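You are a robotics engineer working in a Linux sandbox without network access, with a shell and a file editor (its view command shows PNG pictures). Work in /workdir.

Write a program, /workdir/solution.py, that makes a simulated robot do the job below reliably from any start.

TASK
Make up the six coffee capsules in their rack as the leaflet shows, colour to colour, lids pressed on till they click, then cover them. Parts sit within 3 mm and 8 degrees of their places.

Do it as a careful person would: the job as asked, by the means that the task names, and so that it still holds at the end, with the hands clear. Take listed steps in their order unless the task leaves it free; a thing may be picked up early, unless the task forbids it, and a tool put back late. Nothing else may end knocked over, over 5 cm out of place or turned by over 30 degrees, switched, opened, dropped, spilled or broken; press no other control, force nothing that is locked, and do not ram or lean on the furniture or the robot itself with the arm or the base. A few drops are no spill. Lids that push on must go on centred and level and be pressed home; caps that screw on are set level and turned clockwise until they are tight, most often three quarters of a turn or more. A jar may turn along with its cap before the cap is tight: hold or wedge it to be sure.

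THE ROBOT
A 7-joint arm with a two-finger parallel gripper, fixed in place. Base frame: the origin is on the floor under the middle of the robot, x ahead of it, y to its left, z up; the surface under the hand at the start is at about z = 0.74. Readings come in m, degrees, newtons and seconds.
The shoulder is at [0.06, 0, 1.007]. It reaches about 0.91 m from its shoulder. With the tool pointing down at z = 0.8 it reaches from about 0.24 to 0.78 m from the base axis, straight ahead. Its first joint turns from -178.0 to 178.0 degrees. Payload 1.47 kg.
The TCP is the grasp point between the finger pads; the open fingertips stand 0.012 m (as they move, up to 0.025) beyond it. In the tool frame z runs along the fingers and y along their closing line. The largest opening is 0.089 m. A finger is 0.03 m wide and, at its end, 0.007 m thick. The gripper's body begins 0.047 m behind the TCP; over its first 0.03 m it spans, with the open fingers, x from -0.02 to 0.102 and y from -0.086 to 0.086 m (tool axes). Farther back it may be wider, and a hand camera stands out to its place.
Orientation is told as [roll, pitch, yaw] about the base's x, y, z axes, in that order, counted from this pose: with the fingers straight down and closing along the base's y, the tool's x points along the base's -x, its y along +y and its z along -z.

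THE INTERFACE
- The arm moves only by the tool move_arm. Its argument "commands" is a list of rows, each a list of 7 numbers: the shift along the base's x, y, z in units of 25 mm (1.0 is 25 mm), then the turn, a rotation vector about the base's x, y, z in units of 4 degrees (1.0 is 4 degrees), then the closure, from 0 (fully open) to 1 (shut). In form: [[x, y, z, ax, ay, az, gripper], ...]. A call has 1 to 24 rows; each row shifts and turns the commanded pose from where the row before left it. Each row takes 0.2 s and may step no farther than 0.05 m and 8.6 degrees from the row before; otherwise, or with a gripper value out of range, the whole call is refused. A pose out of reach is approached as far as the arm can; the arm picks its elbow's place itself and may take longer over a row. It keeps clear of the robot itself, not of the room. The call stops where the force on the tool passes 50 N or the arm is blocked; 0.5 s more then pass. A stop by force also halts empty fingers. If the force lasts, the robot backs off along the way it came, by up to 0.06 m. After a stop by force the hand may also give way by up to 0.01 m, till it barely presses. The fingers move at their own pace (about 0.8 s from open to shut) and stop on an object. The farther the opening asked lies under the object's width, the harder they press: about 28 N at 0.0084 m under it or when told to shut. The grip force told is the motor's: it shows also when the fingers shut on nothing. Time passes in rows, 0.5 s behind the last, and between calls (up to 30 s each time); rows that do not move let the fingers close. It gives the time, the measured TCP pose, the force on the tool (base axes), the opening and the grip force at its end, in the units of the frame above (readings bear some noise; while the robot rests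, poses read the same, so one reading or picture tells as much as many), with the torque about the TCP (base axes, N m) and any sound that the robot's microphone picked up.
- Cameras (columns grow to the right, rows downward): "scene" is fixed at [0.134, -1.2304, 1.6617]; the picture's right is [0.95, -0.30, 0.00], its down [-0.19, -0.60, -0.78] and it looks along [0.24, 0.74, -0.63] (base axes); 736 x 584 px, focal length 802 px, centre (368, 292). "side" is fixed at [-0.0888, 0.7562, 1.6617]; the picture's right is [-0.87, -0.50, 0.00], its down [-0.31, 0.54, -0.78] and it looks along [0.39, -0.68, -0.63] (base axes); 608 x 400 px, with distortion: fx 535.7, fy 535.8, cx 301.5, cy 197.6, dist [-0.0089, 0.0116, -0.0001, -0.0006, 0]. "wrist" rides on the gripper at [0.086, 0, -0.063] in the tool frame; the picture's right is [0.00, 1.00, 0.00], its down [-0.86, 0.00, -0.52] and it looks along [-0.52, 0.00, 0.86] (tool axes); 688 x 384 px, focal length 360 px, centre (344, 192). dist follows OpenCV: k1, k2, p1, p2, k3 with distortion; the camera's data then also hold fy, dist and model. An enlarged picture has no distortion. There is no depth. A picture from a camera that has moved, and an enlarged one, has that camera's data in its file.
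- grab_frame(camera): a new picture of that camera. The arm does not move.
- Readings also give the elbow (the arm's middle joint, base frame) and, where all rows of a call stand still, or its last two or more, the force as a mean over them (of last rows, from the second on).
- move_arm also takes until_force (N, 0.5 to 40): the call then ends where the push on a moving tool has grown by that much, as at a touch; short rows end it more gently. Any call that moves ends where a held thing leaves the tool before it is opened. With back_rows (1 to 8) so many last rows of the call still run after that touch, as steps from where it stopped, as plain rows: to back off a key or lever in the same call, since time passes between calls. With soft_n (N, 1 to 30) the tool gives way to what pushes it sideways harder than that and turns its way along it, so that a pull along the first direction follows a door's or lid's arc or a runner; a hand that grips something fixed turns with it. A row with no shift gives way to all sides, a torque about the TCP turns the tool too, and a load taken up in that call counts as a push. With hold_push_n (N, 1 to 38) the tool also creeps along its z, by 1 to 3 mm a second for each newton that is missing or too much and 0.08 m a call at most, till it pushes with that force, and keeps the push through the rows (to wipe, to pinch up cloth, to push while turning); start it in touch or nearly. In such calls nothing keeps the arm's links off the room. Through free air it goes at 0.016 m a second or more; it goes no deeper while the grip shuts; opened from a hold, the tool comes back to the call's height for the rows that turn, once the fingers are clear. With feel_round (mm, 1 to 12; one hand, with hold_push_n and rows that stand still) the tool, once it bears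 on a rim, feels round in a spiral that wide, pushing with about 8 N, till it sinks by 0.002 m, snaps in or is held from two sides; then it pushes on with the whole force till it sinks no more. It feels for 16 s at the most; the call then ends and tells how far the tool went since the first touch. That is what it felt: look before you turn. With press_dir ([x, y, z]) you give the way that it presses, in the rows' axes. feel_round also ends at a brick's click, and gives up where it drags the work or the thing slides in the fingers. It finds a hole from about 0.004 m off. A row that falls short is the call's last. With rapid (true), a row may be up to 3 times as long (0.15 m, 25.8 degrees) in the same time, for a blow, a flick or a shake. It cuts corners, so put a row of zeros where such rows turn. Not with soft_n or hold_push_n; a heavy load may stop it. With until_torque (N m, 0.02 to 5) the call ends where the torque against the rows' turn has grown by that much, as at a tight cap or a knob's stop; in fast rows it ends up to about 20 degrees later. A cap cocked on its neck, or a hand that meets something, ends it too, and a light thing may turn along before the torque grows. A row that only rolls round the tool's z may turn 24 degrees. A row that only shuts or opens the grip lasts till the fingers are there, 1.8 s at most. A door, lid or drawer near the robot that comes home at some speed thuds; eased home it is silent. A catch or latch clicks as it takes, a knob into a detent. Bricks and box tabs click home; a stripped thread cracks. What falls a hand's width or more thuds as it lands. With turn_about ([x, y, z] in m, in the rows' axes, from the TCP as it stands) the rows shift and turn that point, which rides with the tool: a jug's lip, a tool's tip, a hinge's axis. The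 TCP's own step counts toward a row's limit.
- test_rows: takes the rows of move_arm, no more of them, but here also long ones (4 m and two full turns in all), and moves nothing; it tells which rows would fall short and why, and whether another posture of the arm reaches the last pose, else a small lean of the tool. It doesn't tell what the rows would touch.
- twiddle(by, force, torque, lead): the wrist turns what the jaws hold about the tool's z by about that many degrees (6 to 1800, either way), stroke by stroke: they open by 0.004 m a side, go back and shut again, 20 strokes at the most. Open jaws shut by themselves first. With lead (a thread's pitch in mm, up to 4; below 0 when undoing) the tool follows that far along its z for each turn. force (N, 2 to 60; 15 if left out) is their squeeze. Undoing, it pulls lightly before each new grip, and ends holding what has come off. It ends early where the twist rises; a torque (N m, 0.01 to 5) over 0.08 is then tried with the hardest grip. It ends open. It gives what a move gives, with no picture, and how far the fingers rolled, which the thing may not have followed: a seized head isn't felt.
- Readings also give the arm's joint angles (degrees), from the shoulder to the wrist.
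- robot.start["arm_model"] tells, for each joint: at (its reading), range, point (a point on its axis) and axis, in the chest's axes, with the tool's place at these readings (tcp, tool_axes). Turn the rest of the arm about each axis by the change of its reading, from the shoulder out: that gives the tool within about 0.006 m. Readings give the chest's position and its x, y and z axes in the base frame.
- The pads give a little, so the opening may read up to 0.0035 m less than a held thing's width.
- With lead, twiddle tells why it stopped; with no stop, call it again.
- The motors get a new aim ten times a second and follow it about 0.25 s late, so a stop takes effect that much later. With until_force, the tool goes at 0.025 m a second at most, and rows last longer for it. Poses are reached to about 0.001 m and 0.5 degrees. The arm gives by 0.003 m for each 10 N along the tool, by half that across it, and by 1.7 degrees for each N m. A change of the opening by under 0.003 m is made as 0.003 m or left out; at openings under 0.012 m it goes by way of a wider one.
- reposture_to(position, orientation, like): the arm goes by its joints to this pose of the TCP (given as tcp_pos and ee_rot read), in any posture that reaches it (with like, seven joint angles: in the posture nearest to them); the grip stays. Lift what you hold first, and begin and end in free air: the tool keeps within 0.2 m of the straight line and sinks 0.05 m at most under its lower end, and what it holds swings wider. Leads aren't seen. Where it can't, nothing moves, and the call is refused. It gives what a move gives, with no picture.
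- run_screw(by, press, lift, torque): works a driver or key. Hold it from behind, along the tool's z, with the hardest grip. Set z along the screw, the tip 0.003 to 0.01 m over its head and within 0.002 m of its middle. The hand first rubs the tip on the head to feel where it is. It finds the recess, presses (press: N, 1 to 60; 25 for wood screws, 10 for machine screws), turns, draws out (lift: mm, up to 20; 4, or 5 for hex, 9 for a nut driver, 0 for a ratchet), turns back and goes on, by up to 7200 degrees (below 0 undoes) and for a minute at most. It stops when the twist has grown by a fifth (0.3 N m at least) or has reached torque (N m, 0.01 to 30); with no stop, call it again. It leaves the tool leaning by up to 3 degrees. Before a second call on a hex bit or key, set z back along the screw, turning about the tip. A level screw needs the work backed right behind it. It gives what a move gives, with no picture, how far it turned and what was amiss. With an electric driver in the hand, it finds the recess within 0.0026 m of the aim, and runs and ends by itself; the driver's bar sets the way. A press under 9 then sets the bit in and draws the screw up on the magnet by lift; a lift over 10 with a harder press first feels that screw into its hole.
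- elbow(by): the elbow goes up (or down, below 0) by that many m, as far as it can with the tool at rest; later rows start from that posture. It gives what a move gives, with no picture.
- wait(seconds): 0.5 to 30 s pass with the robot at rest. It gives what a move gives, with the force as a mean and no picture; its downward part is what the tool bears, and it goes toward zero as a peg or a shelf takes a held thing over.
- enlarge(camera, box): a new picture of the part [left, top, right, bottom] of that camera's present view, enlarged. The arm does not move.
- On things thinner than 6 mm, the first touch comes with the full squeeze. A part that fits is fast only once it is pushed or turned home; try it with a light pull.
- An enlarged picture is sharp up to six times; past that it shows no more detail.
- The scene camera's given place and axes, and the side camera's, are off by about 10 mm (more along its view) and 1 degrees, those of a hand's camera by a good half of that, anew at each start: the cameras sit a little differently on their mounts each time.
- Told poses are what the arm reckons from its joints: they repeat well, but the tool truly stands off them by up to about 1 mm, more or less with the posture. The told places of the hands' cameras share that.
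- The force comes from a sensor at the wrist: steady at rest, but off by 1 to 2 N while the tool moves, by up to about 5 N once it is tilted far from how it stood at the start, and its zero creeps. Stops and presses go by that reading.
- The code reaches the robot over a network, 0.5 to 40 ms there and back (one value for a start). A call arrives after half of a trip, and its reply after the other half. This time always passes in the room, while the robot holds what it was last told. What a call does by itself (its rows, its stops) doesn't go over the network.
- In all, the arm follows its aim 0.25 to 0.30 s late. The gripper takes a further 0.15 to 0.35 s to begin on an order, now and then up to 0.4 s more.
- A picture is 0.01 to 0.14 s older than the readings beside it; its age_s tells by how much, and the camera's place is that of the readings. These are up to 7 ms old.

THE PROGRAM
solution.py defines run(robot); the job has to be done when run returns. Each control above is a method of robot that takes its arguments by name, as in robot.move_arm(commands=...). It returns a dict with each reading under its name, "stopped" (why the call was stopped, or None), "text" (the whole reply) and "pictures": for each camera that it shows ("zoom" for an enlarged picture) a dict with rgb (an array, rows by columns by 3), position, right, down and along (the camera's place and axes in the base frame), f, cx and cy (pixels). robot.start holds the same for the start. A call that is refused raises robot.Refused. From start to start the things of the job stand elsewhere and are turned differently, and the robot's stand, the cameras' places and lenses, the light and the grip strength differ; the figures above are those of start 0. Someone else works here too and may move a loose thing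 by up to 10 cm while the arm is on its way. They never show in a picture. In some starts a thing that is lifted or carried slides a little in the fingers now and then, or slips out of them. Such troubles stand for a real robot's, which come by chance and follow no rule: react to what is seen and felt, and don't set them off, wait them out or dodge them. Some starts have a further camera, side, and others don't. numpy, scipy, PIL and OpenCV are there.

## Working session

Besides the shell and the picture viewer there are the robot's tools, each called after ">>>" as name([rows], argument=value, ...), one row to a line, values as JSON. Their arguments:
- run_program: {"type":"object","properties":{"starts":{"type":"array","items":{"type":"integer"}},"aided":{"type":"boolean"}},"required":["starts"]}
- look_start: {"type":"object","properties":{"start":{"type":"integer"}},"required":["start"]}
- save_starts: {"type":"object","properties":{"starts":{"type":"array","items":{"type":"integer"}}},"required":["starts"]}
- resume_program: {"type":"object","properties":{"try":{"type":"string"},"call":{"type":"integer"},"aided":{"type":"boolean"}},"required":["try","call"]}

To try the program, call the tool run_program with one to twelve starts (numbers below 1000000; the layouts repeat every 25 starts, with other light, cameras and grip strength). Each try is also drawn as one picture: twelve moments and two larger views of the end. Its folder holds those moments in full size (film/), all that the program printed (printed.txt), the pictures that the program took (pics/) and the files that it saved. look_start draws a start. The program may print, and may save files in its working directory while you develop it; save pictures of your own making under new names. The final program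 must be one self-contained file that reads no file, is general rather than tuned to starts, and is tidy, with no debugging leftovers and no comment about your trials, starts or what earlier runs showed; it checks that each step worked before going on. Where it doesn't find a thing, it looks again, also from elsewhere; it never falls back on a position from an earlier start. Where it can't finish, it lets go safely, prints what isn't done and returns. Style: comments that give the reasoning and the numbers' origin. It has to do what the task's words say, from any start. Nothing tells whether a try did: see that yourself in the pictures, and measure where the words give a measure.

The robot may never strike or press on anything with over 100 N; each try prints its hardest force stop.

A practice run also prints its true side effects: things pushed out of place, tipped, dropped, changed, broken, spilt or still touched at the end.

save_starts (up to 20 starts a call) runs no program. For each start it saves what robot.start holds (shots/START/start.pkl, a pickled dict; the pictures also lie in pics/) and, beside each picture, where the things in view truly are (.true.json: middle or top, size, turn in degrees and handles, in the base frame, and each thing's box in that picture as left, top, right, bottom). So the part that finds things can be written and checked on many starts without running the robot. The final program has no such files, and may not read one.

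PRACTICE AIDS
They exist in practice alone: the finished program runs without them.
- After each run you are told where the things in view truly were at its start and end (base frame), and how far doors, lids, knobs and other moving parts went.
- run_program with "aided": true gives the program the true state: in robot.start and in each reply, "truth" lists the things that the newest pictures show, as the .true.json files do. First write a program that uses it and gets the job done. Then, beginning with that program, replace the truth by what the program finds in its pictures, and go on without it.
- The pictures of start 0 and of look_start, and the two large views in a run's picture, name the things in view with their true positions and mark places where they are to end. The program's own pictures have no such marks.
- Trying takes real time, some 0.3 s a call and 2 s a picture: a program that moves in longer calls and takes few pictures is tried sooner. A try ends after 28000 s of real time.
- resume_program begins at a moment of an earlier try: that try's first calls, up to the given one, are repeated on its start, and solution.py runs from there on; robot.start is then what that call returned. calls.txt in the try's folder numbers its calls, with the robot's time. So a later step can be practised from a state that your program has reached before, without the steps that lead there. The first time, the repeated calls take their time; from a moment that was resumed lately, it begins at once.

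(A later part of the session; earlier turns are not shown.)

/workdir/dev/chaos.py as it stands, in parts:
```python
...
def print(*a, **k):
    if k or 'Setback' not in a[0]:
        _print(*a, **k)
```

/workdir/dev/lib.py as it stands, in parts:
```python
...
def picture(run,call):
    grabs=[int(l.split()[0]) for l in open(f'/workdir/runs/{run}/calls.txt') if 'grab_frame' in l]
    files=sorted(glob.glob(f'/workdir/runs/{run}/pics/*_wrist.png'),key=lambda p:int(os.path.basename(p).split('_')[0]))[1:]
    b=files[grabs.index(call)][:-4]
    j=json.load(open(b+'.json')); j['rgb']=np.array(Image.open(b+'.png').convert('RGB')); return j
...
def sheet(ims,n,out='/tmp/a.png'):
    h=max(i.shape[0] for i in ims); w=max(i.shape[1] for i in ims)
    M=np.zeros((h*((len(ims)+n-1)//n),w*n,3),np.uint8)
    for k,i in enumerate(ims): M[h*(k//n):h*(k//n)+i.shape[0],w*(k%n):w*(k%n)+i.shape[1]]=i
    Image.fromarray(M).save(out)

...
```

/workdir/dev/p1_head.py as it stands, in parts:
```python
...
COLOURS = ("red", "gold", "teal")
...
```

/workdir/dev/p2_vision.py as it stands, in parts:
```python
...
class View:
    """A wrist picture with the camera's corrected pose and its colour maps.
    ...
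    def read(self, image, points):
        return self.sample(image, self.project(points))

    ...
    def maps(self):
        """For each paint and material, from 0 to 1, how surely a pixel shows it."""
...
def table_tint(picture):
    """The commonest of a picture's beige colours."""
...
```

>>> run_program(starts=[79,76,77,78,80,83,84,100,104,106,107,110], aided=true)

```text
start 79: the program ran to its end; ended at 659 s after 517 calls; force stops 0; side effects: none; picture: runs/030_start79/film.png
truly, at the start (base frame, m): red capsule cup middle [0.138, 0.628, 0.753], turned 31.0 degrees; red coffee pad middle [0.495, 0.677, 0.749], turned -121.0 degrees; red capsule cup middle [0.435, 0.545, 0.753], turned 123.0 degrees; red coffee pad middle [0.356, 0.578, 0.749], turned -137.0 degrees; gold capsule cup middle [0.281, 0.426, 0.753], turned 115.0 degrees; gold coffee pad middle [0.255, 0.372, 0.749], turned -145.0 degrees; gold capsule cup middle [0.334, 0.696, 0.753], turned -113.0 degrees; gold coffee pad middle [0.541, 0.523, 0.749], turned -154.0 degrees; teal capsule cup middle [0.316, 0.326, 0.753], turned 95.0 degrees; teal coffee pad middle [0.202, 0.426, 0.749], turned -39.0 degrees; teal capsule cup middle [0.206, 0.61, 0.753], turned -53.0 degrees; teal coffee pad middle [0.247, 0.475, 0.749], turned 76.0 degrees; clear cover middle [0.812, 0.272, 0.769], turned -52.0 degrees; red capsule lid middle [0.64, 0.074, 0.745], turned -157.0 degrees; red capsule lid middle [0.484, 0.124, 0.745], turned -23.0 degrees; gold capsule lid middle [0.709, 0.141, 0.745], turned -87.0 degrees
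truly, at the end (base frame, m): red capsule cup middle [0.501, 0.453, 0.763], turned -6.0 degrees; red coffee pad middle [0.459, 0.411, 0.763], turned 159.0 degrees; red capsule cup middle [0.46, 0.412, 0.763], turned 121.0 degrees; red coffee pad middle [0.501, 0.453, 0.763], turned -153.0 degrees; gold capsule cup middle [0.548, 0.407, 0.763], turned 91.0 degrees; gold coffee pad middle [0.549, 0.406, 0.763], turned -171.0 degrees; gold capsule cup middle [0.506, 0.364, 0.763], turned -143.0 degrees; gold coffee pad middle [0.505, 0.364, 0.763], turned -162.0 degrees; teal capsule cup middle [0.594, 0.36, 0.763], turned 78.0 degrees; teal coffee pad middle [0.594, 0.359, 0.763], turned -67.0 degrees; teal capsule cup middle [0.552, 0.318, 0.763], turned -98.0 degrees; teal coffee pad middle [0.552, 0.318, 0.763], turned 82.0 degrees; clear cover middle [0.527, 0.385, 0.779], turned -45.0 degrees; red capsule lid middle [0.46, 0.412, 0.775], turned -122.0 degrees; red capsule lid middle [0.501, 0.453, 0.775], turned 6.0 degrees; gold capsule lid middle [0.506, 0.364, 0.775], turned -60.0 degrees
Setback: the arm stopped on its way (stopped in row 5: the held thing left the tool; the commanded pose is now the measured one).
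Setback: the arm stopped on its way (stopped in row 4: the held thing left the tool; the commanded pose is now the measured one).
Setback: the fingers missed the teal pad.
Done: six cups, pads and clicked lids are in the rack, under the cover.

start 76: the program ran to its end; ended at 521 s after 415 calls; force stops 0; side effects: none; picture: runs/030_start76/film.png
truly, at the start (base frame, m): red capsule cup middle [0.36, 0.279, 0.753], turned 36.0 degrees; red coffee pad middle [0.462, 0.367, 0.749], turned 4.0 degrees; red capsule cup middle [0.565, 0.23, 0.753], turned 74.0 degrees; red coffee pad middle [0.274, -0.027, 0.749], turned 11.0 degrees; gold capsule cup middle [0.423, 0.155, 0.753], turned 134.0 degrees; gold coffee pad middle [0.326, 0.426, 0.749], turned 52.0 degrees; gold capsule cup middle [0.321, 0.196, 0.753], turned 31.0 degrees; gold coffee pad middle [0.527, 0.175, 0.749], turned -168.0 degrees; teal capsule cup middle [0.514, 0.369, 0.753], turned -106.0 degrees; teal coffee pad middle [0.294, 0.077, 0.749], turned 153.0 degrees; teal capsule cup middle [0.249, 0.22, 0.753], turned 59.0 degrees; teal coffee pad middle [0.565, -0.036, 0.749], turned 67.0 degrees; clear cover middle [0.537, -0.283, 0.769], turned 179.0 degrees; red capsule lid middle [0.394, -0.451, 0.745], turned 83.0 degrees; red capsule lid middle [0.305, -0.113, 0.745], turned -89.0 degrees; gold capsule lid middle [0.375, -0.311, 0.745], turned 89.0 degrees
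truly, at the end (base frame, m): red capsule cup middle [0.476, 0.016, 0.763], turned -5.0 degrees; red coffee pad middle [0.415, 0.016, 0.763], turned -33.0 degrees; red capsule cup middle [0.415, 0.016, 0.763], turned 51.0 degrees; red coffee pad middle [0.476, 0.017, 0.763], turned 18.0 degrees; gold capsule cup middle [0.416, -0.05, 0.763], turned 101.0 degrees; gold coffee pad middle [0.416, -0.049, 0.763], turned -17.0 degrees; gold capsule cup middle [0.476, -0.05, 0.763], turned -13.0 degrees; gold coffee pad middle [0.477, -0.049, 0.763], turned 160.0 degrees; teal capsule cup middle [0.416, -0.116, 0.763], turned -163.0 degrees; teal coffee pad middle [0.474, -0.115, 0.763], turned 127.0 degrees; teal capsule cup middle [0.475, -0.115, 0.763], turned -3.0 degrees; teal coffee pad middle [0.416, -0.117, 0.763], turned 55.0 degrees; clear cover middle [0.444, -0.051, 0.779], turned -90.0 degrees; red capsule lid middle [0.415, 0.016, 0.775], turned 139.0 degrees; red capsule lid middle [0.476, 0.016, 0.775], turned -62.0 degrees; gold capsule lid middle [0.476, -0.05, 0.775], turned 117.0 degrees
Done: six cups, pads and clicked lids are in the rack, under the cover.

start 77: the program ran to its end; ended at 619 s after 486 calls; force stops 0; side effects: none; picture: runs/030_start77/film.png
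truly, at the start (base frame, m): red capsule cup middle [0.319, -0.065, 0.753], turned -180.0 degrees; red coffee pad middle [0.303, 0.218, 0.749], turned 61.0 degrees; red capsule cup middle [0.506, 0.156, 0.753], turned 82.0 degrees; red coffee pad middle [0.672, 0.203, 0.749], turned 9.0 degrees; gold capsule cup middle [0.453, 0.038, 0.753], turned 166.0 degrees; gold coffee pad middle [0.474, -0.357, 0.749], turned -16.0 degrees; gold capsule cup middle [0.487, 0.22, 0.753], turned 5.0 degrees; gold coffee pad middle [0.582, 0.151, 0.749], turned 97.0 degrees; teal capsule cup middle [0.553, 0.058, 0.753], turned -69.0 degrees; teal coffee pad middle [0.376, 0.0, 0.749], turned -125.0 degrees; teal capsule cup middle [0.509, -0.011, 0.753], turned 98.0 degrees; teal coffee pad middle [0.37, -0.179, 0.749], turned -139.0 degrees; clear cover middle [0.7, -0.475, 0.769], turned 76.0 degrees; red capsule lid middle [0.354, -0.545, 0.745], turned 161.0 degrees; red capsule lid middle [0.349, -0.398, 0.745], turned -133.0 degrees; gold capsule lid middle [0.399, -0.634, 0.745], turned 93.0 degrees
truly, at the end (base frame, m): red capsule cup middle [0.526, -0.134, 0.763], turned -178.0 degrees; red coffee pad middle [0.527, -0.135, 0.763], turned 10.0 degrees; red capsule cup middle [0.465, -0.134, 0.763], turned 45.0 degrees; gold capsule cup middle [0.525, -0.2, 0.763], turned 141.0 degrees; gold coffee pad middle [0.465, -0.2, 0.763], turned -1.0 degrees; gold capsule cup middle [0.465, -0.2, 0.763], turned -48.0 degrees; teal coffee pad middle [0.524, -0.265, 0.763], turned -152.0 degrees; teal capsule cup middle [0.525, -0.265, 0.763], turned 71.0 degrees; teal coffee pad middle [0.464, -0.264, 0.763], turned -156.0 degrees; clear cover middle [0.494, -0.2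, 0.779], turned 90.0 degrees; red capsule lid middle [0.465, -0.134, 0.775], turned -157.0 degrees; red capsule lid middle [0.526, -0.134, 0.775], turned -94.0 degrees; gold capsule lid middle [0.465, -0.2, 0.775], turned 129.0 degrees; gold capsule lid middle [0.525, -0.2, 0.775], turned -150.0 degrees; teal capsule lid middle [0.465, -0.265, 0.775], turned -76.0 degrees; teal capsule lid middle [0.525, -0.265, 0.775], turned 107.0 degrees
Setback: the red lid does not go into its place.
Done: six cups, pads and clicked lids are in the rack, under the cover.

start 78: the program ran to its end; ended at 612 s after 482 calls; force stops 0; side effects: none; picture: runs/030_start78/film.png
truly, at the start (base frame, m): red capsule cup middle [0.562, 0.318, 0.753], turned -134.0 degrees; red coffee pad middle [0.354, 0.283, 0.749], turned 160.0 degrees; red capsule cup middle [0.412, -0.03, 0.753], turned 23.0 degrees; red coffee pad middle [0.596, -0.147, 0.749], turned 32.0 degrees; gold capsule cup middle [0.357, 0.03, 0.753], turned -14.0 degrees; gold coffee pad middle [0.458, 0.314, 0.749], turned -147.0 degrees; gold capsule cup middle [0.475, 0.204, 0.753], turned -136.0 degrees; gold coffee pad middle [0.648, 0.236, 0.749], turned 112.0 degrees; teal capsule cup middle [0.655, 0.41, 0.753], turned 163.0 degrees; teal coffee pad middle [0.459, 0.401, 0.749], turned 147.0 degrees; teal capsule cup middle [0.407, 0.31, 0.753], turned -10.0 degrees; teal coffee pad middle [0.381, 0.138, 0.749], turned 152.0 degrees; clear cover middle [0.753, -0.283, 0.769], turned 125.0 degrees; red capsule lid middle [0.534, -0.17, 0.745], turned -144.0 degrees; red capsule lid middle [0.415, -0.105, 0.745], turned -81.0 degrees; gold capsule lid middle [0.437, -0.171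, 0.745], turned -117.0 degrees
truly, at the end (base frame, m): red capsule cup middle [0.515, 0.066, 0.763], turned -157.0 degrees; red coffee pad middle [0.574, 0.065, 0.763], turned 125.0 degrees; red capsule cup middle [0.575, 0.066, 0.763], turned 35.0 degrees; red coffee pad middle [0.515, 0.066, 0.763], turned 64.0 degrees; gold capsule cup middle [0.574, 0.001, 0.763], turned -14.0 degrees; gold coffee pad middle [0.575, 0.001, 0.763], turned 168.0 degrees; gold capsule cup middle [0.516, 0.0, 0.763], turned -165.0 degrees; gold coffee pad middle [0.516, 0.0, 0.763], turned 84.0 degrees; teal capsule cup middle [0.515, -0.066, 0.763], turned 125.0 degrees; teal coffee pad middle [0.515, -0.065, 0.763], turned 90.0 degrees; teal capsule cup middle [0.576, -0.066, 0.763], turned -59.0 degrees; teal coffee pad middle [0.576, -0.065, 0.763], turned 117.0 degrees; clear cover middle [0.545, 0.001, 0.779], turned 90.0 degrees; red capsule lid middle [0.515, 0.066, 0.775], turned -116.0 degrees; red capsule lid middle [0.575, 0.066, 0.775], turned -56.0 degrees; gold capsule lid middle [0.574, 0.001, 0.775], turned -91.0 degrees
Setback: the arm stopped on its way (stopped in row 4: the held thing left the tool; the commanded pose is now the measured one).
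Setback: the arm stopped on its way (stopped in row 3: the held thing left the tool; the commanded pose is now the measured one).
Setback: the arm stopped on its way (stopped in row 4: the held thing left the tool; the commanded pose is now the measured one).
Done: six cups, pads and clicked lids are in the rack, under the cover.

start 80: the program ran to its end; ended at 596 s after 469 calls; force stops 0; side effects: none; picture: runs/030_start80/film.png
truly, at the start (base frame, m): red capsule cup middle [0.461, 0.46, 0.753], turned -146.0 degrees; red coffee pad middle [0.19, 0.725, 0.749], turned -129.0 degrees; red capsule cup middle [0.154, 0.505, 0.753], turned -76.0 degrees; red coffee pad middle [0.149, 0.681, 0.749], turned -111.0 degrees; gold capsule cup middle [0.164, 0.418, 0.753], turned 92.0 degrees; gold coffee pad middle [0.024, 0.545, 0.749], turned -32.0 degrees; gold capsule cup middle [0.178, 0.62, 0.753], turned 101.0 degrees; gold coffee pad middle [0.203, 0.473, 0.749], turned -175.0 degrees; teal capsule cup middle [0.247, 0.409, 0.753], turned -24.0 degrees; teal coffee pad middle [0.08, 0.493, 0.749], turned 8.0 degrees; teal capsule cup middle [0.051, 0.6, 0.753], turned 137.0 degrees; teal coffee pad middle [0.258, 0.523, 0.749], turned 54.0 degrees; clear cover middle [0.74, 0.095, 0.769], turned -108.0 degrees; red capsule lid middle [0.586, 0.287, 0.745], turned -72.0 degrees; red capsule lid middle [0.321, 0.228, 0.745], turned 22.0 degrees; gold capsule lid middle [0.447, 0.147, 0.745], turned 20.0 degrees
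truly, at the end (base frame, m): red capsule cup middle [0.352, 0.376, 0.763], turned -143.0 degrees; red coffee pad middle [0.352, 0.376, 0.763], turned -162.0 degrees; red capsule cup middle [0.395, 0.418, 0.763], turned -105.0 degrees; red coffee pad middle [0.395, 0.418, 0.763], turned -140.0 degrees; gold capsule cup middle [0.443, 0.372, 0.763], turned 60.0 degrees; gold coffee pad middle [0.4, 0.329, 0.763], turned -79.0 degrees; gold capsule cup middle [0.4, 0.329, 0.763], turned 64.0 degrees; gold coffee pad middle [0.442, 0.371, 0.763], turned 156.0 degrees; teal capsule cup middle [0.488, 0.325, 0.763], turned -52.0 degrees; teal coffee pad middle [0.487, 0.325, 0.763], turned -41.0 degrees; teal capsule cup middle [0.447, 0.282, 0.763], turned 82.0 degrees; teal coffee pad middle [0.447, 0.282, 0.763], turned 25.0 degrees; clear cover middle [0.42, 0.35, 0.779], turned -45.0 degrees; red capsule lid middle [0.352, 0.376, 0.775], turned -49.0 degrees; red capsule lid middle [0.395, 0.418, 0.775], turned 33.0 degrees; gold capsule lid middle [0.443, 0.372, 0.775], turned 43.0 degrees
Setback: the arm stopped on its way (stopped in row 9: the held thing left the tool; the commanded pose is now the measured one).
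Setback: the arm stopped on its way (stopped in row 9: the held thing left the tool; the commanded pose is now the measured one).
Done: six cups, pads and clicked lids are in the rack, under the cover.

start 83: the program ran to its end; ended at 557 s after 447 calls; force stops 0; side effects: none; picture: runs/030_start83/film.png
truly, at the start (base frame, m): red capsule cup middle [0.392, 0.51, 0.753], turned 54.0 degrees; red coffee pad middle [0.464, 0.573, 0.749], turned -30.0 degrees; red capsule cup middle [0.29, 0.472, 0.753], turned -126.0 degrees; red coffee pad middle [0.302, 0.66, 0.749], turned -57.0 degrees; gold capsule cup middle [0.338, 0.415, 0.753], turned -135.0 degrees; gold coffee pad middle [0.308, 0.372, 0.749], turned -40.0 degrees; gold capsule cup middle [0.31, 0.745, 0.753], turned 110.0 degrees; gold coffee pad middle [0.198, 0.465, 0.749], turned 96.0 degrees; teal capsule cup middle [0.209, 0.687, 0.753], turned 38.0 degrees; teal coffee pad middle [0.258, 0.397, 0.749], turned -51.0 degrees; teal capsule cup middle [0.237, 0.332, 0.753], turned 96.0 degrees; teal coffee pad middle [0.358, 0.614, 0.749], turned -2.0 degrees; clear cover middle [0.67, 0.226, 0.769], turned 52.0 degrees; red capsule lid middle [0.622, 0.017, 0.745], turned -123.0 degrees; red capsule lid middle [0.623, 0.409, 0.745], turned 123.0 degrees; gold capsule lid middle [0.566, 0.124, 0.745], turned 142.0 degrees
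truly, at the end (base frame, m): red capsule cup middle [0.424, 0.375, 0.763], turned 46.0 degrees; red coffee pad middle [0.466, 0.42, 0.763], turned -39.0 degrees; red capsule cup middle [0.467, 0.419, 0.763], turned -146.0 degrees; red coffee pad middle [0.424, 0.375, 0.763], turned -75.0 degrees; gold capsule cup middle [0.513, 0.371, 0.763], turned -153.0 degrees; gold coffee pad middle [0.512, 0.371, 0.763], turned -61.0 degrees; gold capsule cup middle [0.47, 0.328, 0.763], turned 80.0 degrees; gold coffee pad middle [0.471, 0.328, 0.763], turned 63.0 degrees; teal capsule cup middle [0.517, 0.282, 0.763], turned -8.0 degrees; teal coffee pad middle [0.559, 0.324, 0.763], turned -83.0 degrees; teal capsule cup middle [0.559, 0.324, 0.763], turned 67.0 degrees; teal coffee pad middle [0.517, 0.281, 0.763], turned -35.0 degrees; clear cover middle [0.492, 0.349, 0.779], turned 135.0 degrees; red capsule lid middle [0.467, 0.419, 0.775], turned -80.0 degrees; red capsule lid middle [0.424, 0.375, 0.775], turned 132.0 degrees; gold capsule lid middle [0.47, 0.328, 0.775], turned 147.0 degrees
Done: six cups, pads and clicked lids are in the rack, under the cover.

start 84: the program ran to its end; ended at 536 s after 424 calls; force stops 0; side effects: none; picture: runs/030_start84/film.png
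truly, at the start (base frame, m): red capsule cup middle [0.387, 0.506, 0.753], turned -23.0 degrees; red coffee pad middle [0.466, 0.365, 0.749], turned -121.0 degrees; red capsule cup middle [0.394, 0.415, 0.753], turned 119.0 degrees; red coffee pad middle [0.592, 0.232, 0.749], turned 173.0 degrees; gold capsule cup middle [0.394, 0.211, 0.753], turned 84.0 degrees; gold coffee pad middle [0.33, -0.034, 0.749], turned 161.0 degrees; gold capsule cup middle [0.364, 0.084, 0.753], turned -139.0 degrees; gold coffee pad middle [0.535, 0.46, 0.749], turned 140.0 degrees; teal capsule cup middle [0.623, 0.094, 0.753], turned 26.0 degrees; teal coffee pad middle [0.618, 0.306, 0.749], turned -140.0 degrees; teal capsule cup middle [0.433, 0.287, 0.753], turned -77.0 degrees; teal coffee pad middle [0.585, 0.393, 0.749], turned -29.0 degrees; clear cover middle [0.67, -0.211, 0.769], turned -84.0 degrees; red capsule lid middle [0.518, -0.225, 0.745], turned 63.0 degrees; red capsule lid middle [0.33, 0.199, 0.745], turned -76.0 degrees; gold capsule lid middle [0.467, -0.148, 0.745], turned 137.0 degrees
truly, at the end (base frame, m): red capsule cup middle [0.465, 0.116, 0.763], turned -63.0 degrees; red coffee pad middle [0.526, 0.115, 0.763], turned -151.0 degrees; red capsule cup middle [0.526, 0.116, 0.763], turned 82.0 degrees; red coffee pad middle [0.465, 0.116, 0.763], turned 156.0 degrees; gold capsule cup middle [0.466, 0.05, 0.763], turned 53.0 degrees; gold coffee pad middle [0.525, 0.05, 0.763], turned 175.0 degrees; gold capsule cup middle [0.525, 0.05, 0.763], turned -149.0 degrees; gold coffee pad middle [0.466, 0.05, 0.763], turned 108.0 degrees; teal capsule cup middle [0.466, -0.016, 0.763], turned -113.0 degrees; teal coffee pad middle [0.524, -0.017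, 0.763], turned 167.0 degrees; teal capsule cup middle [0.525, -0.016, 0.763], turned -116.0 degrees; teal coffee pad middle [0.466, -0.017, 0.763], turned -67.0 degrees; clear cover middle [0.495, 0.051, 0.779], turned -90.0 degrees; red capsule lid middle [0.465, 0.116, 0.775], turned 106.0 degrees; red capsule lid middle [0.526, 0.116, 0.775], turned -98.0 degrees; gold capsule lid middle [0.466, 0.05, 0.775], turned 165.0 degrees
Done: six cups, pads and clicked lids are in the rack, under the cover.

start 100: the program ran to its end; ended at 534 s after 422 calls; force stops 0; side effects: none; picture: runs/030_start100/film.png
truly, at the start (base frame, m): red capsule cup middle [0.425, 0.173, 0.753], turned 86.0 degrees; red coffee pad middle [0.322, 0.054, 0.749], turned 12.0 degrees; red capsule cup middle [0.569, -0.007, 0.753], turned 32.0 degrees; red coffee pad middle [0.628, 0.064, 0.749], turned -147.0 degrees; gold capsule cup middle [0.438, 0.031, 0.753], turned -86.0 degrees; gold coffee pad middle [0.227, -0.245, 0.749], turned 164.0 degrees; gold capsule cup middle [0.287, -0.09, 0.753], turned -67.0 degrees; gold coffee pad middle [0.356, 0.109, 0.749], turned -95.0 degrees; teal capsule cup middle [0.503, 0.159, 0.753], turned -46.0 degrees; teal coffee pad middle [0.397, 0.275, 0.749], turned -163.0 degrees; teal capsule cup middle [0.593, -0.192, 0.753], turned 50.0 degrees; teal coffee pad middle [0.377, -0.012, 0.749], turned -59.0 degrees; clear cover middle [0.536, -0.569, 0.769], turned 87.0 degrees; red capsule lid middle [0.431, -0.394, 0.745], turned 23.0 degrees; red capsule lid middle [0.306, -0.398, 0.745], turned 90.0 degrees; gold capsule lid middle [0.308, -0.487, 0.745], turned -178.0 degrees
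truly, at the end (base frame, m): red capsule cup middle [0.475, -0.133, 0.763], turned 43.0 degrees; red coffee pad middle [0.475, -0.133, 0.763], turned -18.0 degrees; red capsule cup middle [0.416, -0.135, 0.763], turned 13.0 degrees; red coffee pad middle [0.416, -0.134, 0.763], turned -172.0 degrees; gold capsule cup middle [0.415, -0.199, 0.763], turned -119.0 degrees; gold coffee pad middle [0.476, -0.2, 0.763], turned -171.0 degrees; gold capsule cup middle [0.475, -0.2, 0.763], turned -71.0 degrees; gold coffee pad middle [0.414, -0.2, 0.763], turned -144.0 degrees; teal capsule cup middle [0.475, -0.265, 0.763], turned -98.0 degrees; teal coffee pad middle [0.416, -0.266, 0.763], turned 123.0 degrees; teal capsule cup middle [0.416, -0.266, 0.763], turned 34.0 degrees; teal coffee pad middle [0.475, -0.265, 0.763], turned -89.0 degrees; clear cover middle [0.445, -0.2, 0.779], turned 90.0 degrees; red capsule lid middle [0.416, -0.135, 0.775], turned 49.0 degrees; red capsule lid middle [0.475, -0.133, 0.775], turned 130.0 degrees; gold capsule lid middle [0.475, -0.2, 0.775], turned -141.0 degrees
Done: six cups, pads and clicked lids are in the rack, under the cover.

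start 104: the program ran to its end; ended at 725 s after 551 calls; force stops 0; side effects: none; picture: runs/030_start104/film.png
truly, at the start (base frame, m): red capsule cup middle [0.138, 0.628, 0.753], turned 31.0 degrees; red coffee pad middle [0.495, 0.677, 0.749], turned -121.0 degrees; red capsule cup middle [0.435, 0.545, 0.753], turned 123.0 degrees; red coffee pad middle [0.356, 0.578, 0.749], turned -137.0 degrees; gold capsule cup middle [0.281, 0.426, 0.753], turned 115.0 degrees; gold coffee pad middle [0.255, 0.372, 0.749], turned -145.0 degrees; gold capsule cup middle [0.334, 0.696, 0.753], turned -113.0 degrees; gold coffee pad middle [0.541, 0.523, 0.749], turned -154.0 degrees; teal capsule cup middle [0.316, 0.326, 0.753], turned 95.0 degrees; teal coffee pad middle [0.202, 0.426, 0.749], turned -39.0 degrees; teal capsule cup middle [0.206, 0.61, 0.753], turned -53.0 degrees; teal coffee pad middle [0.247, 0.475, 0.749], turned 76.0 degrees; clear cover middle [0.812, 0.272, 0.769], turned -52.0 degrees; red capsule lid middle [0.64, 0.074, 0.745], turned -157.0 degrees; red capsule lid middle [0.484, 0.124, 0.745], turned -23.0 degrees; gold capsule lid middle [0.709, 0.141, 0.745], turned -87.0 degrees
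truly, at the end (base frame, m): red capsule cup middle [0.501, 0.453, 0.763], turned -7.0 degrees; red coffee pad middle [0.459, 0.41, 0.763], turned -60.0 degrees; red capsule cup middle [0.459, 0.411, 0.763], turned 114.0 degrees; red coffee pad middle [0.502, 0.452, 0.763], turned -152.0 degrees; gold capsule cup middle [0.548, 0.407, 0.763], turned 91.0 degrees; gold coffee pad middle [0.548, 0.407, 0.763], turned -171.0 degrees; gold capsule cup middle [0.505, 0.364, 0.763], turned 15.0 degrees; gold coffee pad middle [0.505, 0.363, 0.763], turned -161.0 degrees; teal capsule cup middle [0.595, 0.36, 0.763], turned 77.0 degrees; teal coffee pad middle [0.594, 0.36, 0.763], turned -77.0 degrees; teal capsule cup middle [0.552, 0.318, 0.763], turned -97.0 degrees; teal coffee pad middle [0.551, 0.317, 0.763], turned 43.0 degrees; clear cover middle [0.527, 0.386, 0.779], turned -45.0 degrees; red capsule lid middle [0.459, 0.411, 0.775], turned -118.0 degrees; red capsule lid middle [0.501, 0.453, 0.775], turned 6.0 degrees; gold capsule lid middle [0.505, 0.364, 0.775], turned -60.0 degrees
Setback: the arm stopped on its way (stopped in row 11: the held thing left the tool; the commanded pose is now the measured one).
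Setback: the arm stopped on its way (stopped in row 4: the held thing left the tool; the commanded pose is now the measured one).
Done: six cups, pads and clicked lids are in the rack, under the cover.

start 106: the program ran to its end; ended at 661 s after 511 calls; force stops 0; side effects: none; picture: runs/030_start106/film.png
truly, at the start (base frame, m): red capsule cup middle [0.224, 0.351, 0.753], turned -98.0 degrees; red coffee pad middle [0.352, 0.509, 0.749], turned 33.0 degrees; red capsule cup middle [0.302, 0.568, 0.753], turned -15.0 degrees; red coffee pad middle [0.106, 0.466, 0.749], turned -171.0 degrees; gold capsule cup middle [0.35, 0.8, 0.753], turned 33.0 degrees; gold coffee pad middle [0.263, 0.466, 0.749], turned -19.0 degrees; gold capsule cup middle [0.08, 0.716, 0.753], turned -103.0 degrees; gold coffee pad middle [0.256, 0.402, 0.749], turned -51.0 degrees; teal capsule cup middle [0.321, 0.249, 0.753], turned 10.0 degrees; teal coffee pad middle [0.115, 0.597, 0.749], turned 156.0 degrees; teal capsule cup middle [0.279, 0.667, 0.753], turned 74.0 degrees; teal coffee pad middle [0.252, 0.726, 0.749], turned 132.0 degrees; clear cover middle [0.616, 0.25, 0.769], turned -137.0 degrees; red capsule lid middle [0.412, 0.233, 0.745], turned 14.0 degrees; red capsule lid middle [0.773, 0.15, 0.745], turned -37.0 degrees; gold capsule lid middle [0.492, 0.121, 0.745], turned 125.0 degrees
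truly, at the end (base frame, m): red capsule cup middle [0.431, 0.453, 0.763], turned -114.0 degrees; red coffee pad middle [0.389, 0.413, 0.763], turned 24.0 degrees; red capsule cup middle [0.388, 0.412, 0.763], turned -31.0 degrees; red coffee pad middle [0.43, 0.452, 0.763], turned 166.0 degrees; gold capsule cup middle [0.434, 0.364, 0.763], turned 102.0 degrees; gold coffee pad middle [0.433, 0.364, 0.763], turned -47.0 degrees; gold capsule cup middle [0.476, 0.407, 0.763], turned -148.0 degrees; gold coffee pad middle [0.476, 0.406, 0.763], turned -69.0 degrees; teal capsule cup middle [0.524, 0.36, 0.763], turned 3.0 degrees; teal coffee pad middle [0.523, 0.361, 0.763], turned 112.0 degrees; teal capsule cup middle [0.482, 0.318, 0.763], turned 39.0 degrees; teal coffee pad middle [0.482, 0.318, 0.763], turned 93.0 degrees; clear cover middle [0.456, 0.387, 0.779], turned -45.0 degrees; red capsule lid middle [0.431, 0.453, 0.775], turned 33.0 degrees; red capsule lid middle [0.388, 0.412, 0.775], turned 2.0 degrees; gold capsule lid middle [0.476, 0.407, 0.775], turned 153.0 degrees
Done: six cups, pads and clicked lids are in the rack, under the cover.

start 107: the program ran to its end; ended at 573 s after 464 calls; force stops 0; side effects: none; picture: runs/030_start107/film.png
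truly, at the start (base frame, m): red capsule cup middle [0.221, 0.372, 0.753], turned 68.0 degrees; red coffee pad middle [0.167, 0.328, 0.749], turned 162.0 degrees; red capsule cup middle [0.235, 0.567, 0.753], turned 77.0 degrees; red coffee pad middle [0.291, 0.537, 0.749], turned 41.0 degrees; gold capsule cup middle [0.37, 0.193, 0.753], turned 9.0 degrees; gold coffee pad middle [0.366, 0.483, 0.749], turned -46.0 degrees; gold capsule cup middle [0.415, 0.673, 0.753], turned 66.0 degrees; gold coffee pad middle [0.475, 0.44, 0.749], turned -33.0 degrees; teal capsule cup middle [0.427, 0.496, 0.753], turned -172.0 degrees; teal coffee pad middle [0.161, 0.472, 0.749], turned -36.0 degrees; teal capsule cup middle [0.099, 0.66, 0.753], turned -78.0 degrees; teal coffee pad middle [0.2, 0.431, 0.749], turned -63.0 degrees; clear cover middle [0.8, 0.187, 0.769], turned 116.0 degrees; red capsule lid middle [0.568, 0.031, 0.745], turned -100.0 degrees; red capsule lid middle [0.273, 0.235, 0.745], turned 176.0 degrees; gold capsule lid middle [0.487, 0.047, 0.745], turned 158.0 degrees
truly, at the end (base frame, m): red capsule cup middle [0.432, 0.383, 0.763], turned 46.0 degrees; red coffee pad middle [0.432, 0.382, 0.763], turned 135.0 degrees; red capsule cup middle [0.389, 0.34, 0.763], turned 52.0 degrees; red coffee pad middle [0.389, 0.341, 0.763], turned 27.0 degrees; gold capsule cup middle [0.477, 0.335, 0.763], turned 17.0 degrees; gold coffee pad middle [0.478, 0.335, 0.763], turned -62.0 degrees; gold capsule cup middle [0.436, 0.293, 0.763], turned 39.0 degrees; gold coffee pad middle [0.436, 0.294, 0.763], turned -50.0 degrees; teal capsule cup middle [0.524, 0.289, 0.763], turned 167.0 degrees; teal coffee pad middle [0.482, 0.245, 0.763], turned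 -85.0 degrees; teal capsule cup middle [0.482, 0.246, 0.763], turned -135.0 degrees; teal coffee pad middle [0.524, 0.289, 0.763], turned -115.0 degrees; clear cover middle [0.456, 0.314, 0.779], turned 136.0 degrees; red capsule lid middle [0.389, 0.34, 0.775], turned -58.0 degrees; red capsule lid middle [0.432, 0.383, 0.775], turned 175.0 degrees; gold capsule lid middle [0.477, 0.335, 0.775], turned -169.0 degrees
Setback: the arm stopped on its way (stopped in row 10: the held thing left the tool; the commanded pose is now the measured one).
Done: six cups, pads and clicked lids are in the rack, under the cover.

start 110: the program ran to its end; ended at 20 s after 17 calls; force stops 0; side effects: none; picture: runs/030_start110/film.png
truly, at the start (base frame, m): red capsule cup middle [0.571, 0.373, 0.753], turned 31.0 degrees; red coffee pad middle [0.298, 0.279, 0.749], turned -64.0 degrees; red capsule cup middle [0.241, 0.418, 0.753], turned 151.0 degrees; red coffee pad middle [0.062, 0.449, 0.749], turned 91.0 degrees; gold capsule cup middle [0.354, 0.353, 0.753], turned 7.0 degrees; gold coffee pad middle [0.129, 0.389, 0.749], turned -69.0 degrees; gold capsule cup middle [0.263, 0.531, 0.753], turned 102.0 degrees; gold coffee pad middle [0.514, 0.467, 0.749], turned -151.0 degrees; teal capsule cup middle [0.376, 0.521, 0.753], turned -85.0 degrees; teal coffee pad middle [0.163, 0.47, 0.749], turned 162.0 degrees; teal capsule cup middle [0.28, 0.373, 0.753], turned 151.0 degrees; teal coffee pad middle [0.403, 0.589, 0.749], turned 76.0 degrees; clear cover middle [0.81, 0.171, 0.769], turned -59.0 degrees; red capsule lid middle [0.644, 0.29, 0.745], turned -108.0 degrees; red capsule lid middle [0.634, 0.093, 0.745], turned 93.0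 degrees; gold capsule lid middle [0.418, 0.082, 0.745], turned -120.0 degrees
truly, at the end (base frame, m): red capsule cup middle [0.571, 0.373, 0.753], turned 31.0 degrees; red coffee pad middle [0.298, 0.279, 0.749], turned -64.0 degrees; red capsule cup middle [0.241, 0.418, 0.753], turned 151.0 degrees; red coffee pad middle [0.062, 0.449, 0.749], turned 91.0 degrees; gold capsule cup middle [0.354, 0.353, 0.753], turned 7.0 degrees; gold coffee pad middle [0.129, 0.389, 0.749], turned -69.0 degrees; gold capsule cup middle [0.263, 0.531, 0.753], turned 102.0 degrees; gold coffee pad middle [0.514, 0.467, 0.749], turned -151.0 degrees; teal capsule cup middle [0.376, 0.521, 0.753], turned -85.0 degrees; teal coffee pad middle [0.163, 0.47, 0.749], turned 162.0 degrees; teal capsule cup middle [0.28, 0.373, 0.753], turned 151.0 degrees; teal coffee pad middle [0.403, 0.589, 0.749], turned 76.0 degrees; clear cover middle [0.81, 0.171, 0.769], turned -59.0 degrees; red capsule lid middle [0.644, 0.29, 0.745], turned -108.0 degrees; red capsule lid middle [0.634, 0.093, 0.745], turned 93.0 degrees; gold capsule lid middle [0.418, 0.082, 0.745], turned -120.0 degrees
The table could not be surveyed: the arm fell short.
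The table could not be surveyed: reposture_to was refused (it found no way there; nothing moved).
The table could not be surveyed: reposture_to was refused (it found no way there; nothing moved).
Not done: no part has been placed.
```

```bash
cd /workdir/runs; cut -c1-60,110-330 030_start110/calls_dev.txt; cat 030_start110/dev.txt; head -3 030_start110/calls.txt | cut -c1-300; python3 ../dev/ik.py | head -1; grep -B16 -A12 "does not go" 030_start77/dev.txt | cut -c1-140; for r in 02[89]* 030*; do head -2 $r/calls_dev.txt | grep -o "q \[[^]]*\]" | tr '\n' ' '; echo $r; done | sort -k2,2 | awk '{print}' | cut -c1-130 | head -32
```

```text
[1] t 1.2 rows 3 {} p [0.1024, 0.3605, 1.1201] rot [0.1, 0.0ap 0.0888 0.1 q [81.9, -21.4, 1.1, 113.0, 0.4, 88.3, -97.1] []
[2] t 5.6 rows 0 {} p [0.1122, 0.4475, 1.1198] rot [0.2, -0.gap 0.0888 0.0 q [76.5, -4.4, 6.4, 96.7, 0.6, 87.9, 89.3] []
[3] t 6.3 rows 1 {} p [0.1124, 0.4465, 1.12] rot [0.0, 0.4, 0.0888 0.1 q [76.6, -4.8, 6.5, 97.2, 0.2, 87.6, 90.0] []
[5] t 8.7 rows 5 {} p [0.2958, 0.3829, 1.1201] rot [-0.2, -0 gap 0.0888 0.1 q [62.5, -4.9, -4.0, 97.3, -0.2, 87.4, 90.3] []
[7] t 10.3 rows 5 {} p [0.4353, 0.2474, 1.1198] rot [0.1, 0. gap 0.0888 0.0 q [49.1, -4.9, -14.7, 97.0, -1.2, 87.7, 91.2] []
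[9] t 14.9 rows 15 {} p [-0.0815, 0.4265, 1.1204] rot [-0.3,.01] gap 0.0888 0.0 q [78.9, -5.7, 27.4, 97.4, 2.7, 87.4, 88.1] []
[11] t 17.3 rows 3 {} p [-0.1555, 0.3944, 1.1201] rot [-0.2, 0.0] gap 0.0888 0.0 q [158.9, -6.2, -37.3, 97.2, -3.9, 87.6, 93.3] ['out of reach, approached as far as the arm can: row 3 (row 3: the arm would meet the robot']
[12] t 18.1 rows 1 {} p [-0.1559, 0.3941, 1.1202] rot [0.3, 0] gap 0.0888 0.1 q [158.7, -5.7, -37.4, 96.6, -3.4, 88.2, 93.0] []
[13] t 18.9 rows 1 {} p [-0.156, 0.3945, 1.1205] rot [0.3, -.01] gap 0.0888 0.1 q [158.7, -5.7, -37.4, 96.6, -3.4, 88.2, 93.0] []
[14] t 19.6 rows 1 {} p [-0.1559, 0.3945, 1.1208] rot [-0.3,.01] gap 0.0888 0.0 q [158.8, -6.3, -37.2, 97.2, -3.8, 87.6, 93.4] []
[15] t 20.4 rows 1 {} p [-0.1554, 0.3945, 1.1199] rot [-0.2,1] gap 0.0888 0.2 q [158.7, -6.3, -37.2, 97.3, -3.9, 87.5, 93.3] []
[4] rack score 0.00
[6] rack score 0.00
[8] rack score 0.73
[10] rack score 0.00
1 1.2 s move_arm
2 5.6 s reposture_to
3 6.3 s move_arm
[[-175.0, 175.0], [-116.0, 118.0], [-175.0, 175.0], [-3.0, 181.0], [-175.0, 175.0], [-95.0, 178.0], [-175.0, 175.0]]
[269]    stance [-53.954, 0.491, 0.766, 180.0, 0.0] cost 0.0 room 0.056
[273]    truth pick: off [0.2 0.5 0.5] tilt 0
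[273] load 0.92 shift [ 0.8 -0.   0. ] yaw 0.0
[274]    stance [-16.021, 0.483, 0.834, 180.001, 0.1] cost 0.0 room 0.035
[274] track 21 room 0.032
[276]    truth insert: off [0.  0.3 1.2] tilt 0
[276] load 0.61 shift [0.  0.  1.4] yaw 0.0
[276] rack 0.59 [-0.1 -1.   0. ] -0.09
[278] touch red lid short 1.3 of 4.8
[279] eased red lid short 1.3 force [0.4 0.1 4. ] torque [ 0.01 -0.04  0.01]
[280] eased red lid short 1.3 force [0.4 0.4 4.1] torque [ 0.03 -0.04  0.01]
[284] again red lid short 3.9
[285] eased red lid short 2.2 force [-0.4 -0.1  3.2] torque [-0.02 -0.18  0.01]
[289] again red lid short 3.6
[290] eased red lid short 2.5 force [ 0.5 -0.5  3.3] torque [ 0.04 -0.06  0.01]
[294] again red lid short 3.8
[294] TROUBLE the red lid does not go into its place (tool in rack [33. 67. 38.])
[295]    stance [-0.355, 0.481, 0.765, 180.0, 0.1] cost 0.5 room 0.034
[295] track 5 room 0.032
[301] == search red pad
[301]    stance [-0.262, 0.488, 0.918, 180.0, 0.0] cost 0.0 room 0.093
[304] hints 0.70 [28. 63.  1.], 0.70 [30. 66.  1.]
[304]    stance [-14.523, 0.48, 0.873, 98.023, 0.0] cost 1.6 room 0.073
[307]    stance [-16.5, 0.465, 0.873, 180.0, 0.0] cost 0.0 room 0.073
[309]    stance [-18.477, 0.48, 0.873, 261.977, 0.0] cost 1.6 room 0.073
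[311] stray red pad 0.47 at [31. 66.  3.] tilt 5 mouth 1.09 truth (array([-0.5, -0.5, -2. ]), 0)
[311] == take red lid True
[311]    stance [-0.296, 0.481, 0.766, 180.0, 0.0] cost 0.0 room 0.035
[314] saw red lid (0.97, array([ 0.5397, -0.0026,  0.7445])) mouth 0.06
q [-24.2, -2.5, -1.0, 94.7, -0.1, 87.8, 154.7] q [-22.1, -4.8, -3.0, 97.1, -0.2, 87.6, 90.0] 030_start77
q [-35.4, 2.5, -3.2, 89.0, 0.2, 88.5, 141.4] q [-34.4, -4.9, -3.9, 97.3, -0.2, 87.3, 90.2] 030_start84
q [-36.3, -1.6, -0.9, 93.7, 0.0, 87.8, 142.7] q [-34.6, -4.8, -2.5, 97.1, -0.1, 87.5, 90.3] 028_start50
q [-37.3, -6.3, 7.2, 98.8, 0.8, 87.4, 149.9] q [-34.1, -4.7, 4.3, 97.0, 0.4, 87.6, 89.4] 029_start52
q [-43.7, -13.5, 15.3, 105.5, 3.5, 87.6, 151.1] q [-37.7, -4.5, 11.4, 96.6, 1.0, 88.0, 89.0] 030_start100
q [-53.8, -24.3, -0.1, 115.3, 0.0, 89.0, 126.1] q [-49.2, -4.6, -4.5, 96.9, -0.2, 87.7, 90.3] 029_start75
q [-93.3, -47.5, 43.6, 114.8, 31.2, 101.6, 126.4] q [-21.0, -4.5, 1.8, 96.8, 0.2, 87.9, 89.7] 028_start59
q [-98.5, -43.1, 57.4, 103.3, 35.9, 101.1, 138.0] q [-9.4, -4.4, 0.4, 96.6, 0.2, 87.9, 89.8] 030_start78
q [-99.1, -41.2, 57.3, 103.7, 34.2, 99.6, 136.9] q [-16.7, -4.7, 4.8, 97.0, 0.6, 87.7, 89.6] 029_start86
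q [-99.8, -44.7, 57.2, 103.2, 37.2, 102.0, 137.0] q [-8.7, -4.4, 0.0, 96.8, -0.2, 87.8, 90.3] 028_start54
q [105.0, -47.6, -64.7, 93.8, -43.9, 105.6, -144.5] q [6.9, -4.5, -6.4, 96.7, -0.7, 88.0, 90.6] 028_start60
q [29.1, 2.0, 4.9, 89.5, 0.0, 88.7, -145.8] q [24.7, -4.5, 8.7, 96.8, 0.7, 87.9, 89.6] 029_start58
q [44.1, -2.4, 1.3, 94.5, 0.0, 87.8, -134.6] q [35.3, -4.8, 9.5, 97.0, 0.9, 87.6, 89.4] 030_start107
q [54.2, -24.1, 0.3, 115.2, 0.1, 88.9, -125.5] q [46.2, -4.5, 7.9, 96.7, 0.7, 87.9, 89.3] 029_start79
q [54.2, -24.1, 0.3, 115.2, 0.1, 88.9, -125.5] q [46.2, -4.5, 7.9, 96.7, 0.7, 87.9, 89.3] 030_start79
q [54.7, -17.1, 3.8, 109.4, 1.1, 87.6, -121.7] q [49.3, -4.6, 9.5, 96.9, 0.8, 87.7, 89.6] 030_start104
q [58.7, -27.1, -0.1, 117.4, -0.1, 89.6, -121.4] q [49.8, -4.6, 8.2, 96.7, 0.5, 87.9, 89.5] 029_start55
q [60.6, -4.8, 1.3, 97.2, 0.1, 87.6, -118.3] q [49.3, -4.9, 11.8, 97.1, 1.1, 87.6, 88.9] 029_start61
q [64.6, -31.4, -28.0, 116.6, -14.0, 91.6, -140.1] q [28.4, -4.7, -3.6, 97.0, -0.6, 87.6, 90.7] 029_start82
q [69.4, -11.8, 0.7, 104.4, 0.1, 87.4, -110.0] q [58.2, -4.8, 11.2, 97.0, 1.1, 87.7, 89.0] 029_start85
q [73.1, -23.3, -37.2, 109.1, -13.8, 89.8, -141.8] q [31.9, -4.8, -6.6, 97.1, -0.7, 87.6, 90.7] 029_start53
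q [80.7, -25.9, -43.4, 108.5, -17.5, 90.8, -140.0] q [29.2, -4.7, -5.6, 97.0, -0.5, 87.6, 90.4] 030_start76
q [81.9, -21.4, 1.1, 113.0, 0.4, 88.3, -97.1] q [76.5, -4.4, 6.4, 96.7, 0.6, 87.9, 89.3] 030_start110
q [82.2, -44.3, -50.4, 109.2, -33.3, 100.5, -145.6] q [5.5, -4.7, -4.0, 97.0, -0.4, 87.6, 90.4] 029_start51
q [83.2, -38.8, -57.1, 104.0, -32.2, 98.1, -152.2] q [4.9, -4.7, -6.3, 96.9, -0.7, 87.6, 90.5] 028_start57
q [85.9, -4.7, 0.8, 97.1, 0.1, 87.5, -93.4] q [74.1, -4.7, 11.9, 97.0, 1.0, 87.7, 89.4] 030_start83
q [87.5, -5.5, 0.9, 97.9, 0.1, 87.6, -91.5] q [75.2, -4.8, 12.6, 96.9, 1.0, 87.7, 89.1] 029_start81
q [91.5, -36.1, -56.7, 104.2, -29.7, 96.6, -143.2] q [17.1, -4.8, -7.1, 97.1, -0.6, 87.6, 90.5] 030_start80
q [91.6, -38.5, -57.1, 104.0, -31.9, 98.0, -143.7] q [8.6, -4.5, -1.7, 96.9, -0.1, 87.8, 90.2] 028_start56
q [94.3, -15.2, 1.3, 107.5, 0.3, 87.6, -84.5] q [86.6, -4.5, 8.7, 96.8, 0.8, 87.9, 89.3] 030_start106
```

```bash
cd /workdir/dev; grep "press first\|touch.*lid\|cal " ../runs/030_start77/dev.txt | cut -c1-70; cat > t_x.py <<'EOF'
exec(open('/workdir/dev/lib.py').read())
ims=[]
for c in (6,8):
    p=picture('030_start110',c); t=table_tint(p); v=View(p,np.zeros(6),t); print(t)
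    ims+= [p['rgb'],(np.stack([v.maps[k] for k in COLOURS],-1)*255).astype(np.uint8)]
sheet(ims,2)
EOF
python3 t_x.py; grep -h "rack score" ../runs/02[0-9]*/dev.txt ../runs/030*/dev.txt | awk '$NF>0.1{print $NF}' | sort | tr '\n' ' '
```

```text
[26] cal (8, np.float64(0.36071853453034475)) top 0.7617 rack [ 0.4951
[251] touch teal lid short -0.0 of 4.8
[264] press first -0.2 last -1.7 push [-3.3  2.  15.7] True
[278] touch red lid short 1.3 of 4.8
[323] touch red lid short 3.8 of 4.8
[338] press first 0.0 last -1.9 push [-5.4  1.7 21.4] True
[352] touch gold lid short -0.0 of 4.8
[365] press first 0.0 last -1.6 push [-3.   1.2 16.3] True
[380] touch red lid short 3.4 of 4.8
[395] press first -0.2 last -1.7 push [-4.5  2.8 24.2] True
[409] touch teal lid short 0.1 of 4.8
[423] press first -0.1 last -1.5 push [-4.   2.3 21.7] True
[454] touch gold lid short 0.0 of 4.8
[466] press first -0.2 last -1.8 push [-4.4  1.9 16.7] True
[190.2  167.2  129.84]
[181.12 159.28 123.84]
0.19 0.23 0.31 0.41 0.46 0.46 0.46 0.47 0.51 0.63 0.66 0.66 0.66 0.67 0.68 0.70 0.71 0.73 0.73 0.79 0.82 0.82 0.82 0.85 0.87 0.87 0.88 0.88 0.90 0.92 0.92 0.93 0.93 0.93 0.94 0.94 0.94 0.95 0.95 0.95 0.96 0.97 0.97 0.97 0.97 0.97 0.97 0.97 0.97 0.98 0.98 0.98 0.98 0.98 0.98 0.98 0.98 0.98 0.99 0.99 0.99 0.99 0.99 
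```

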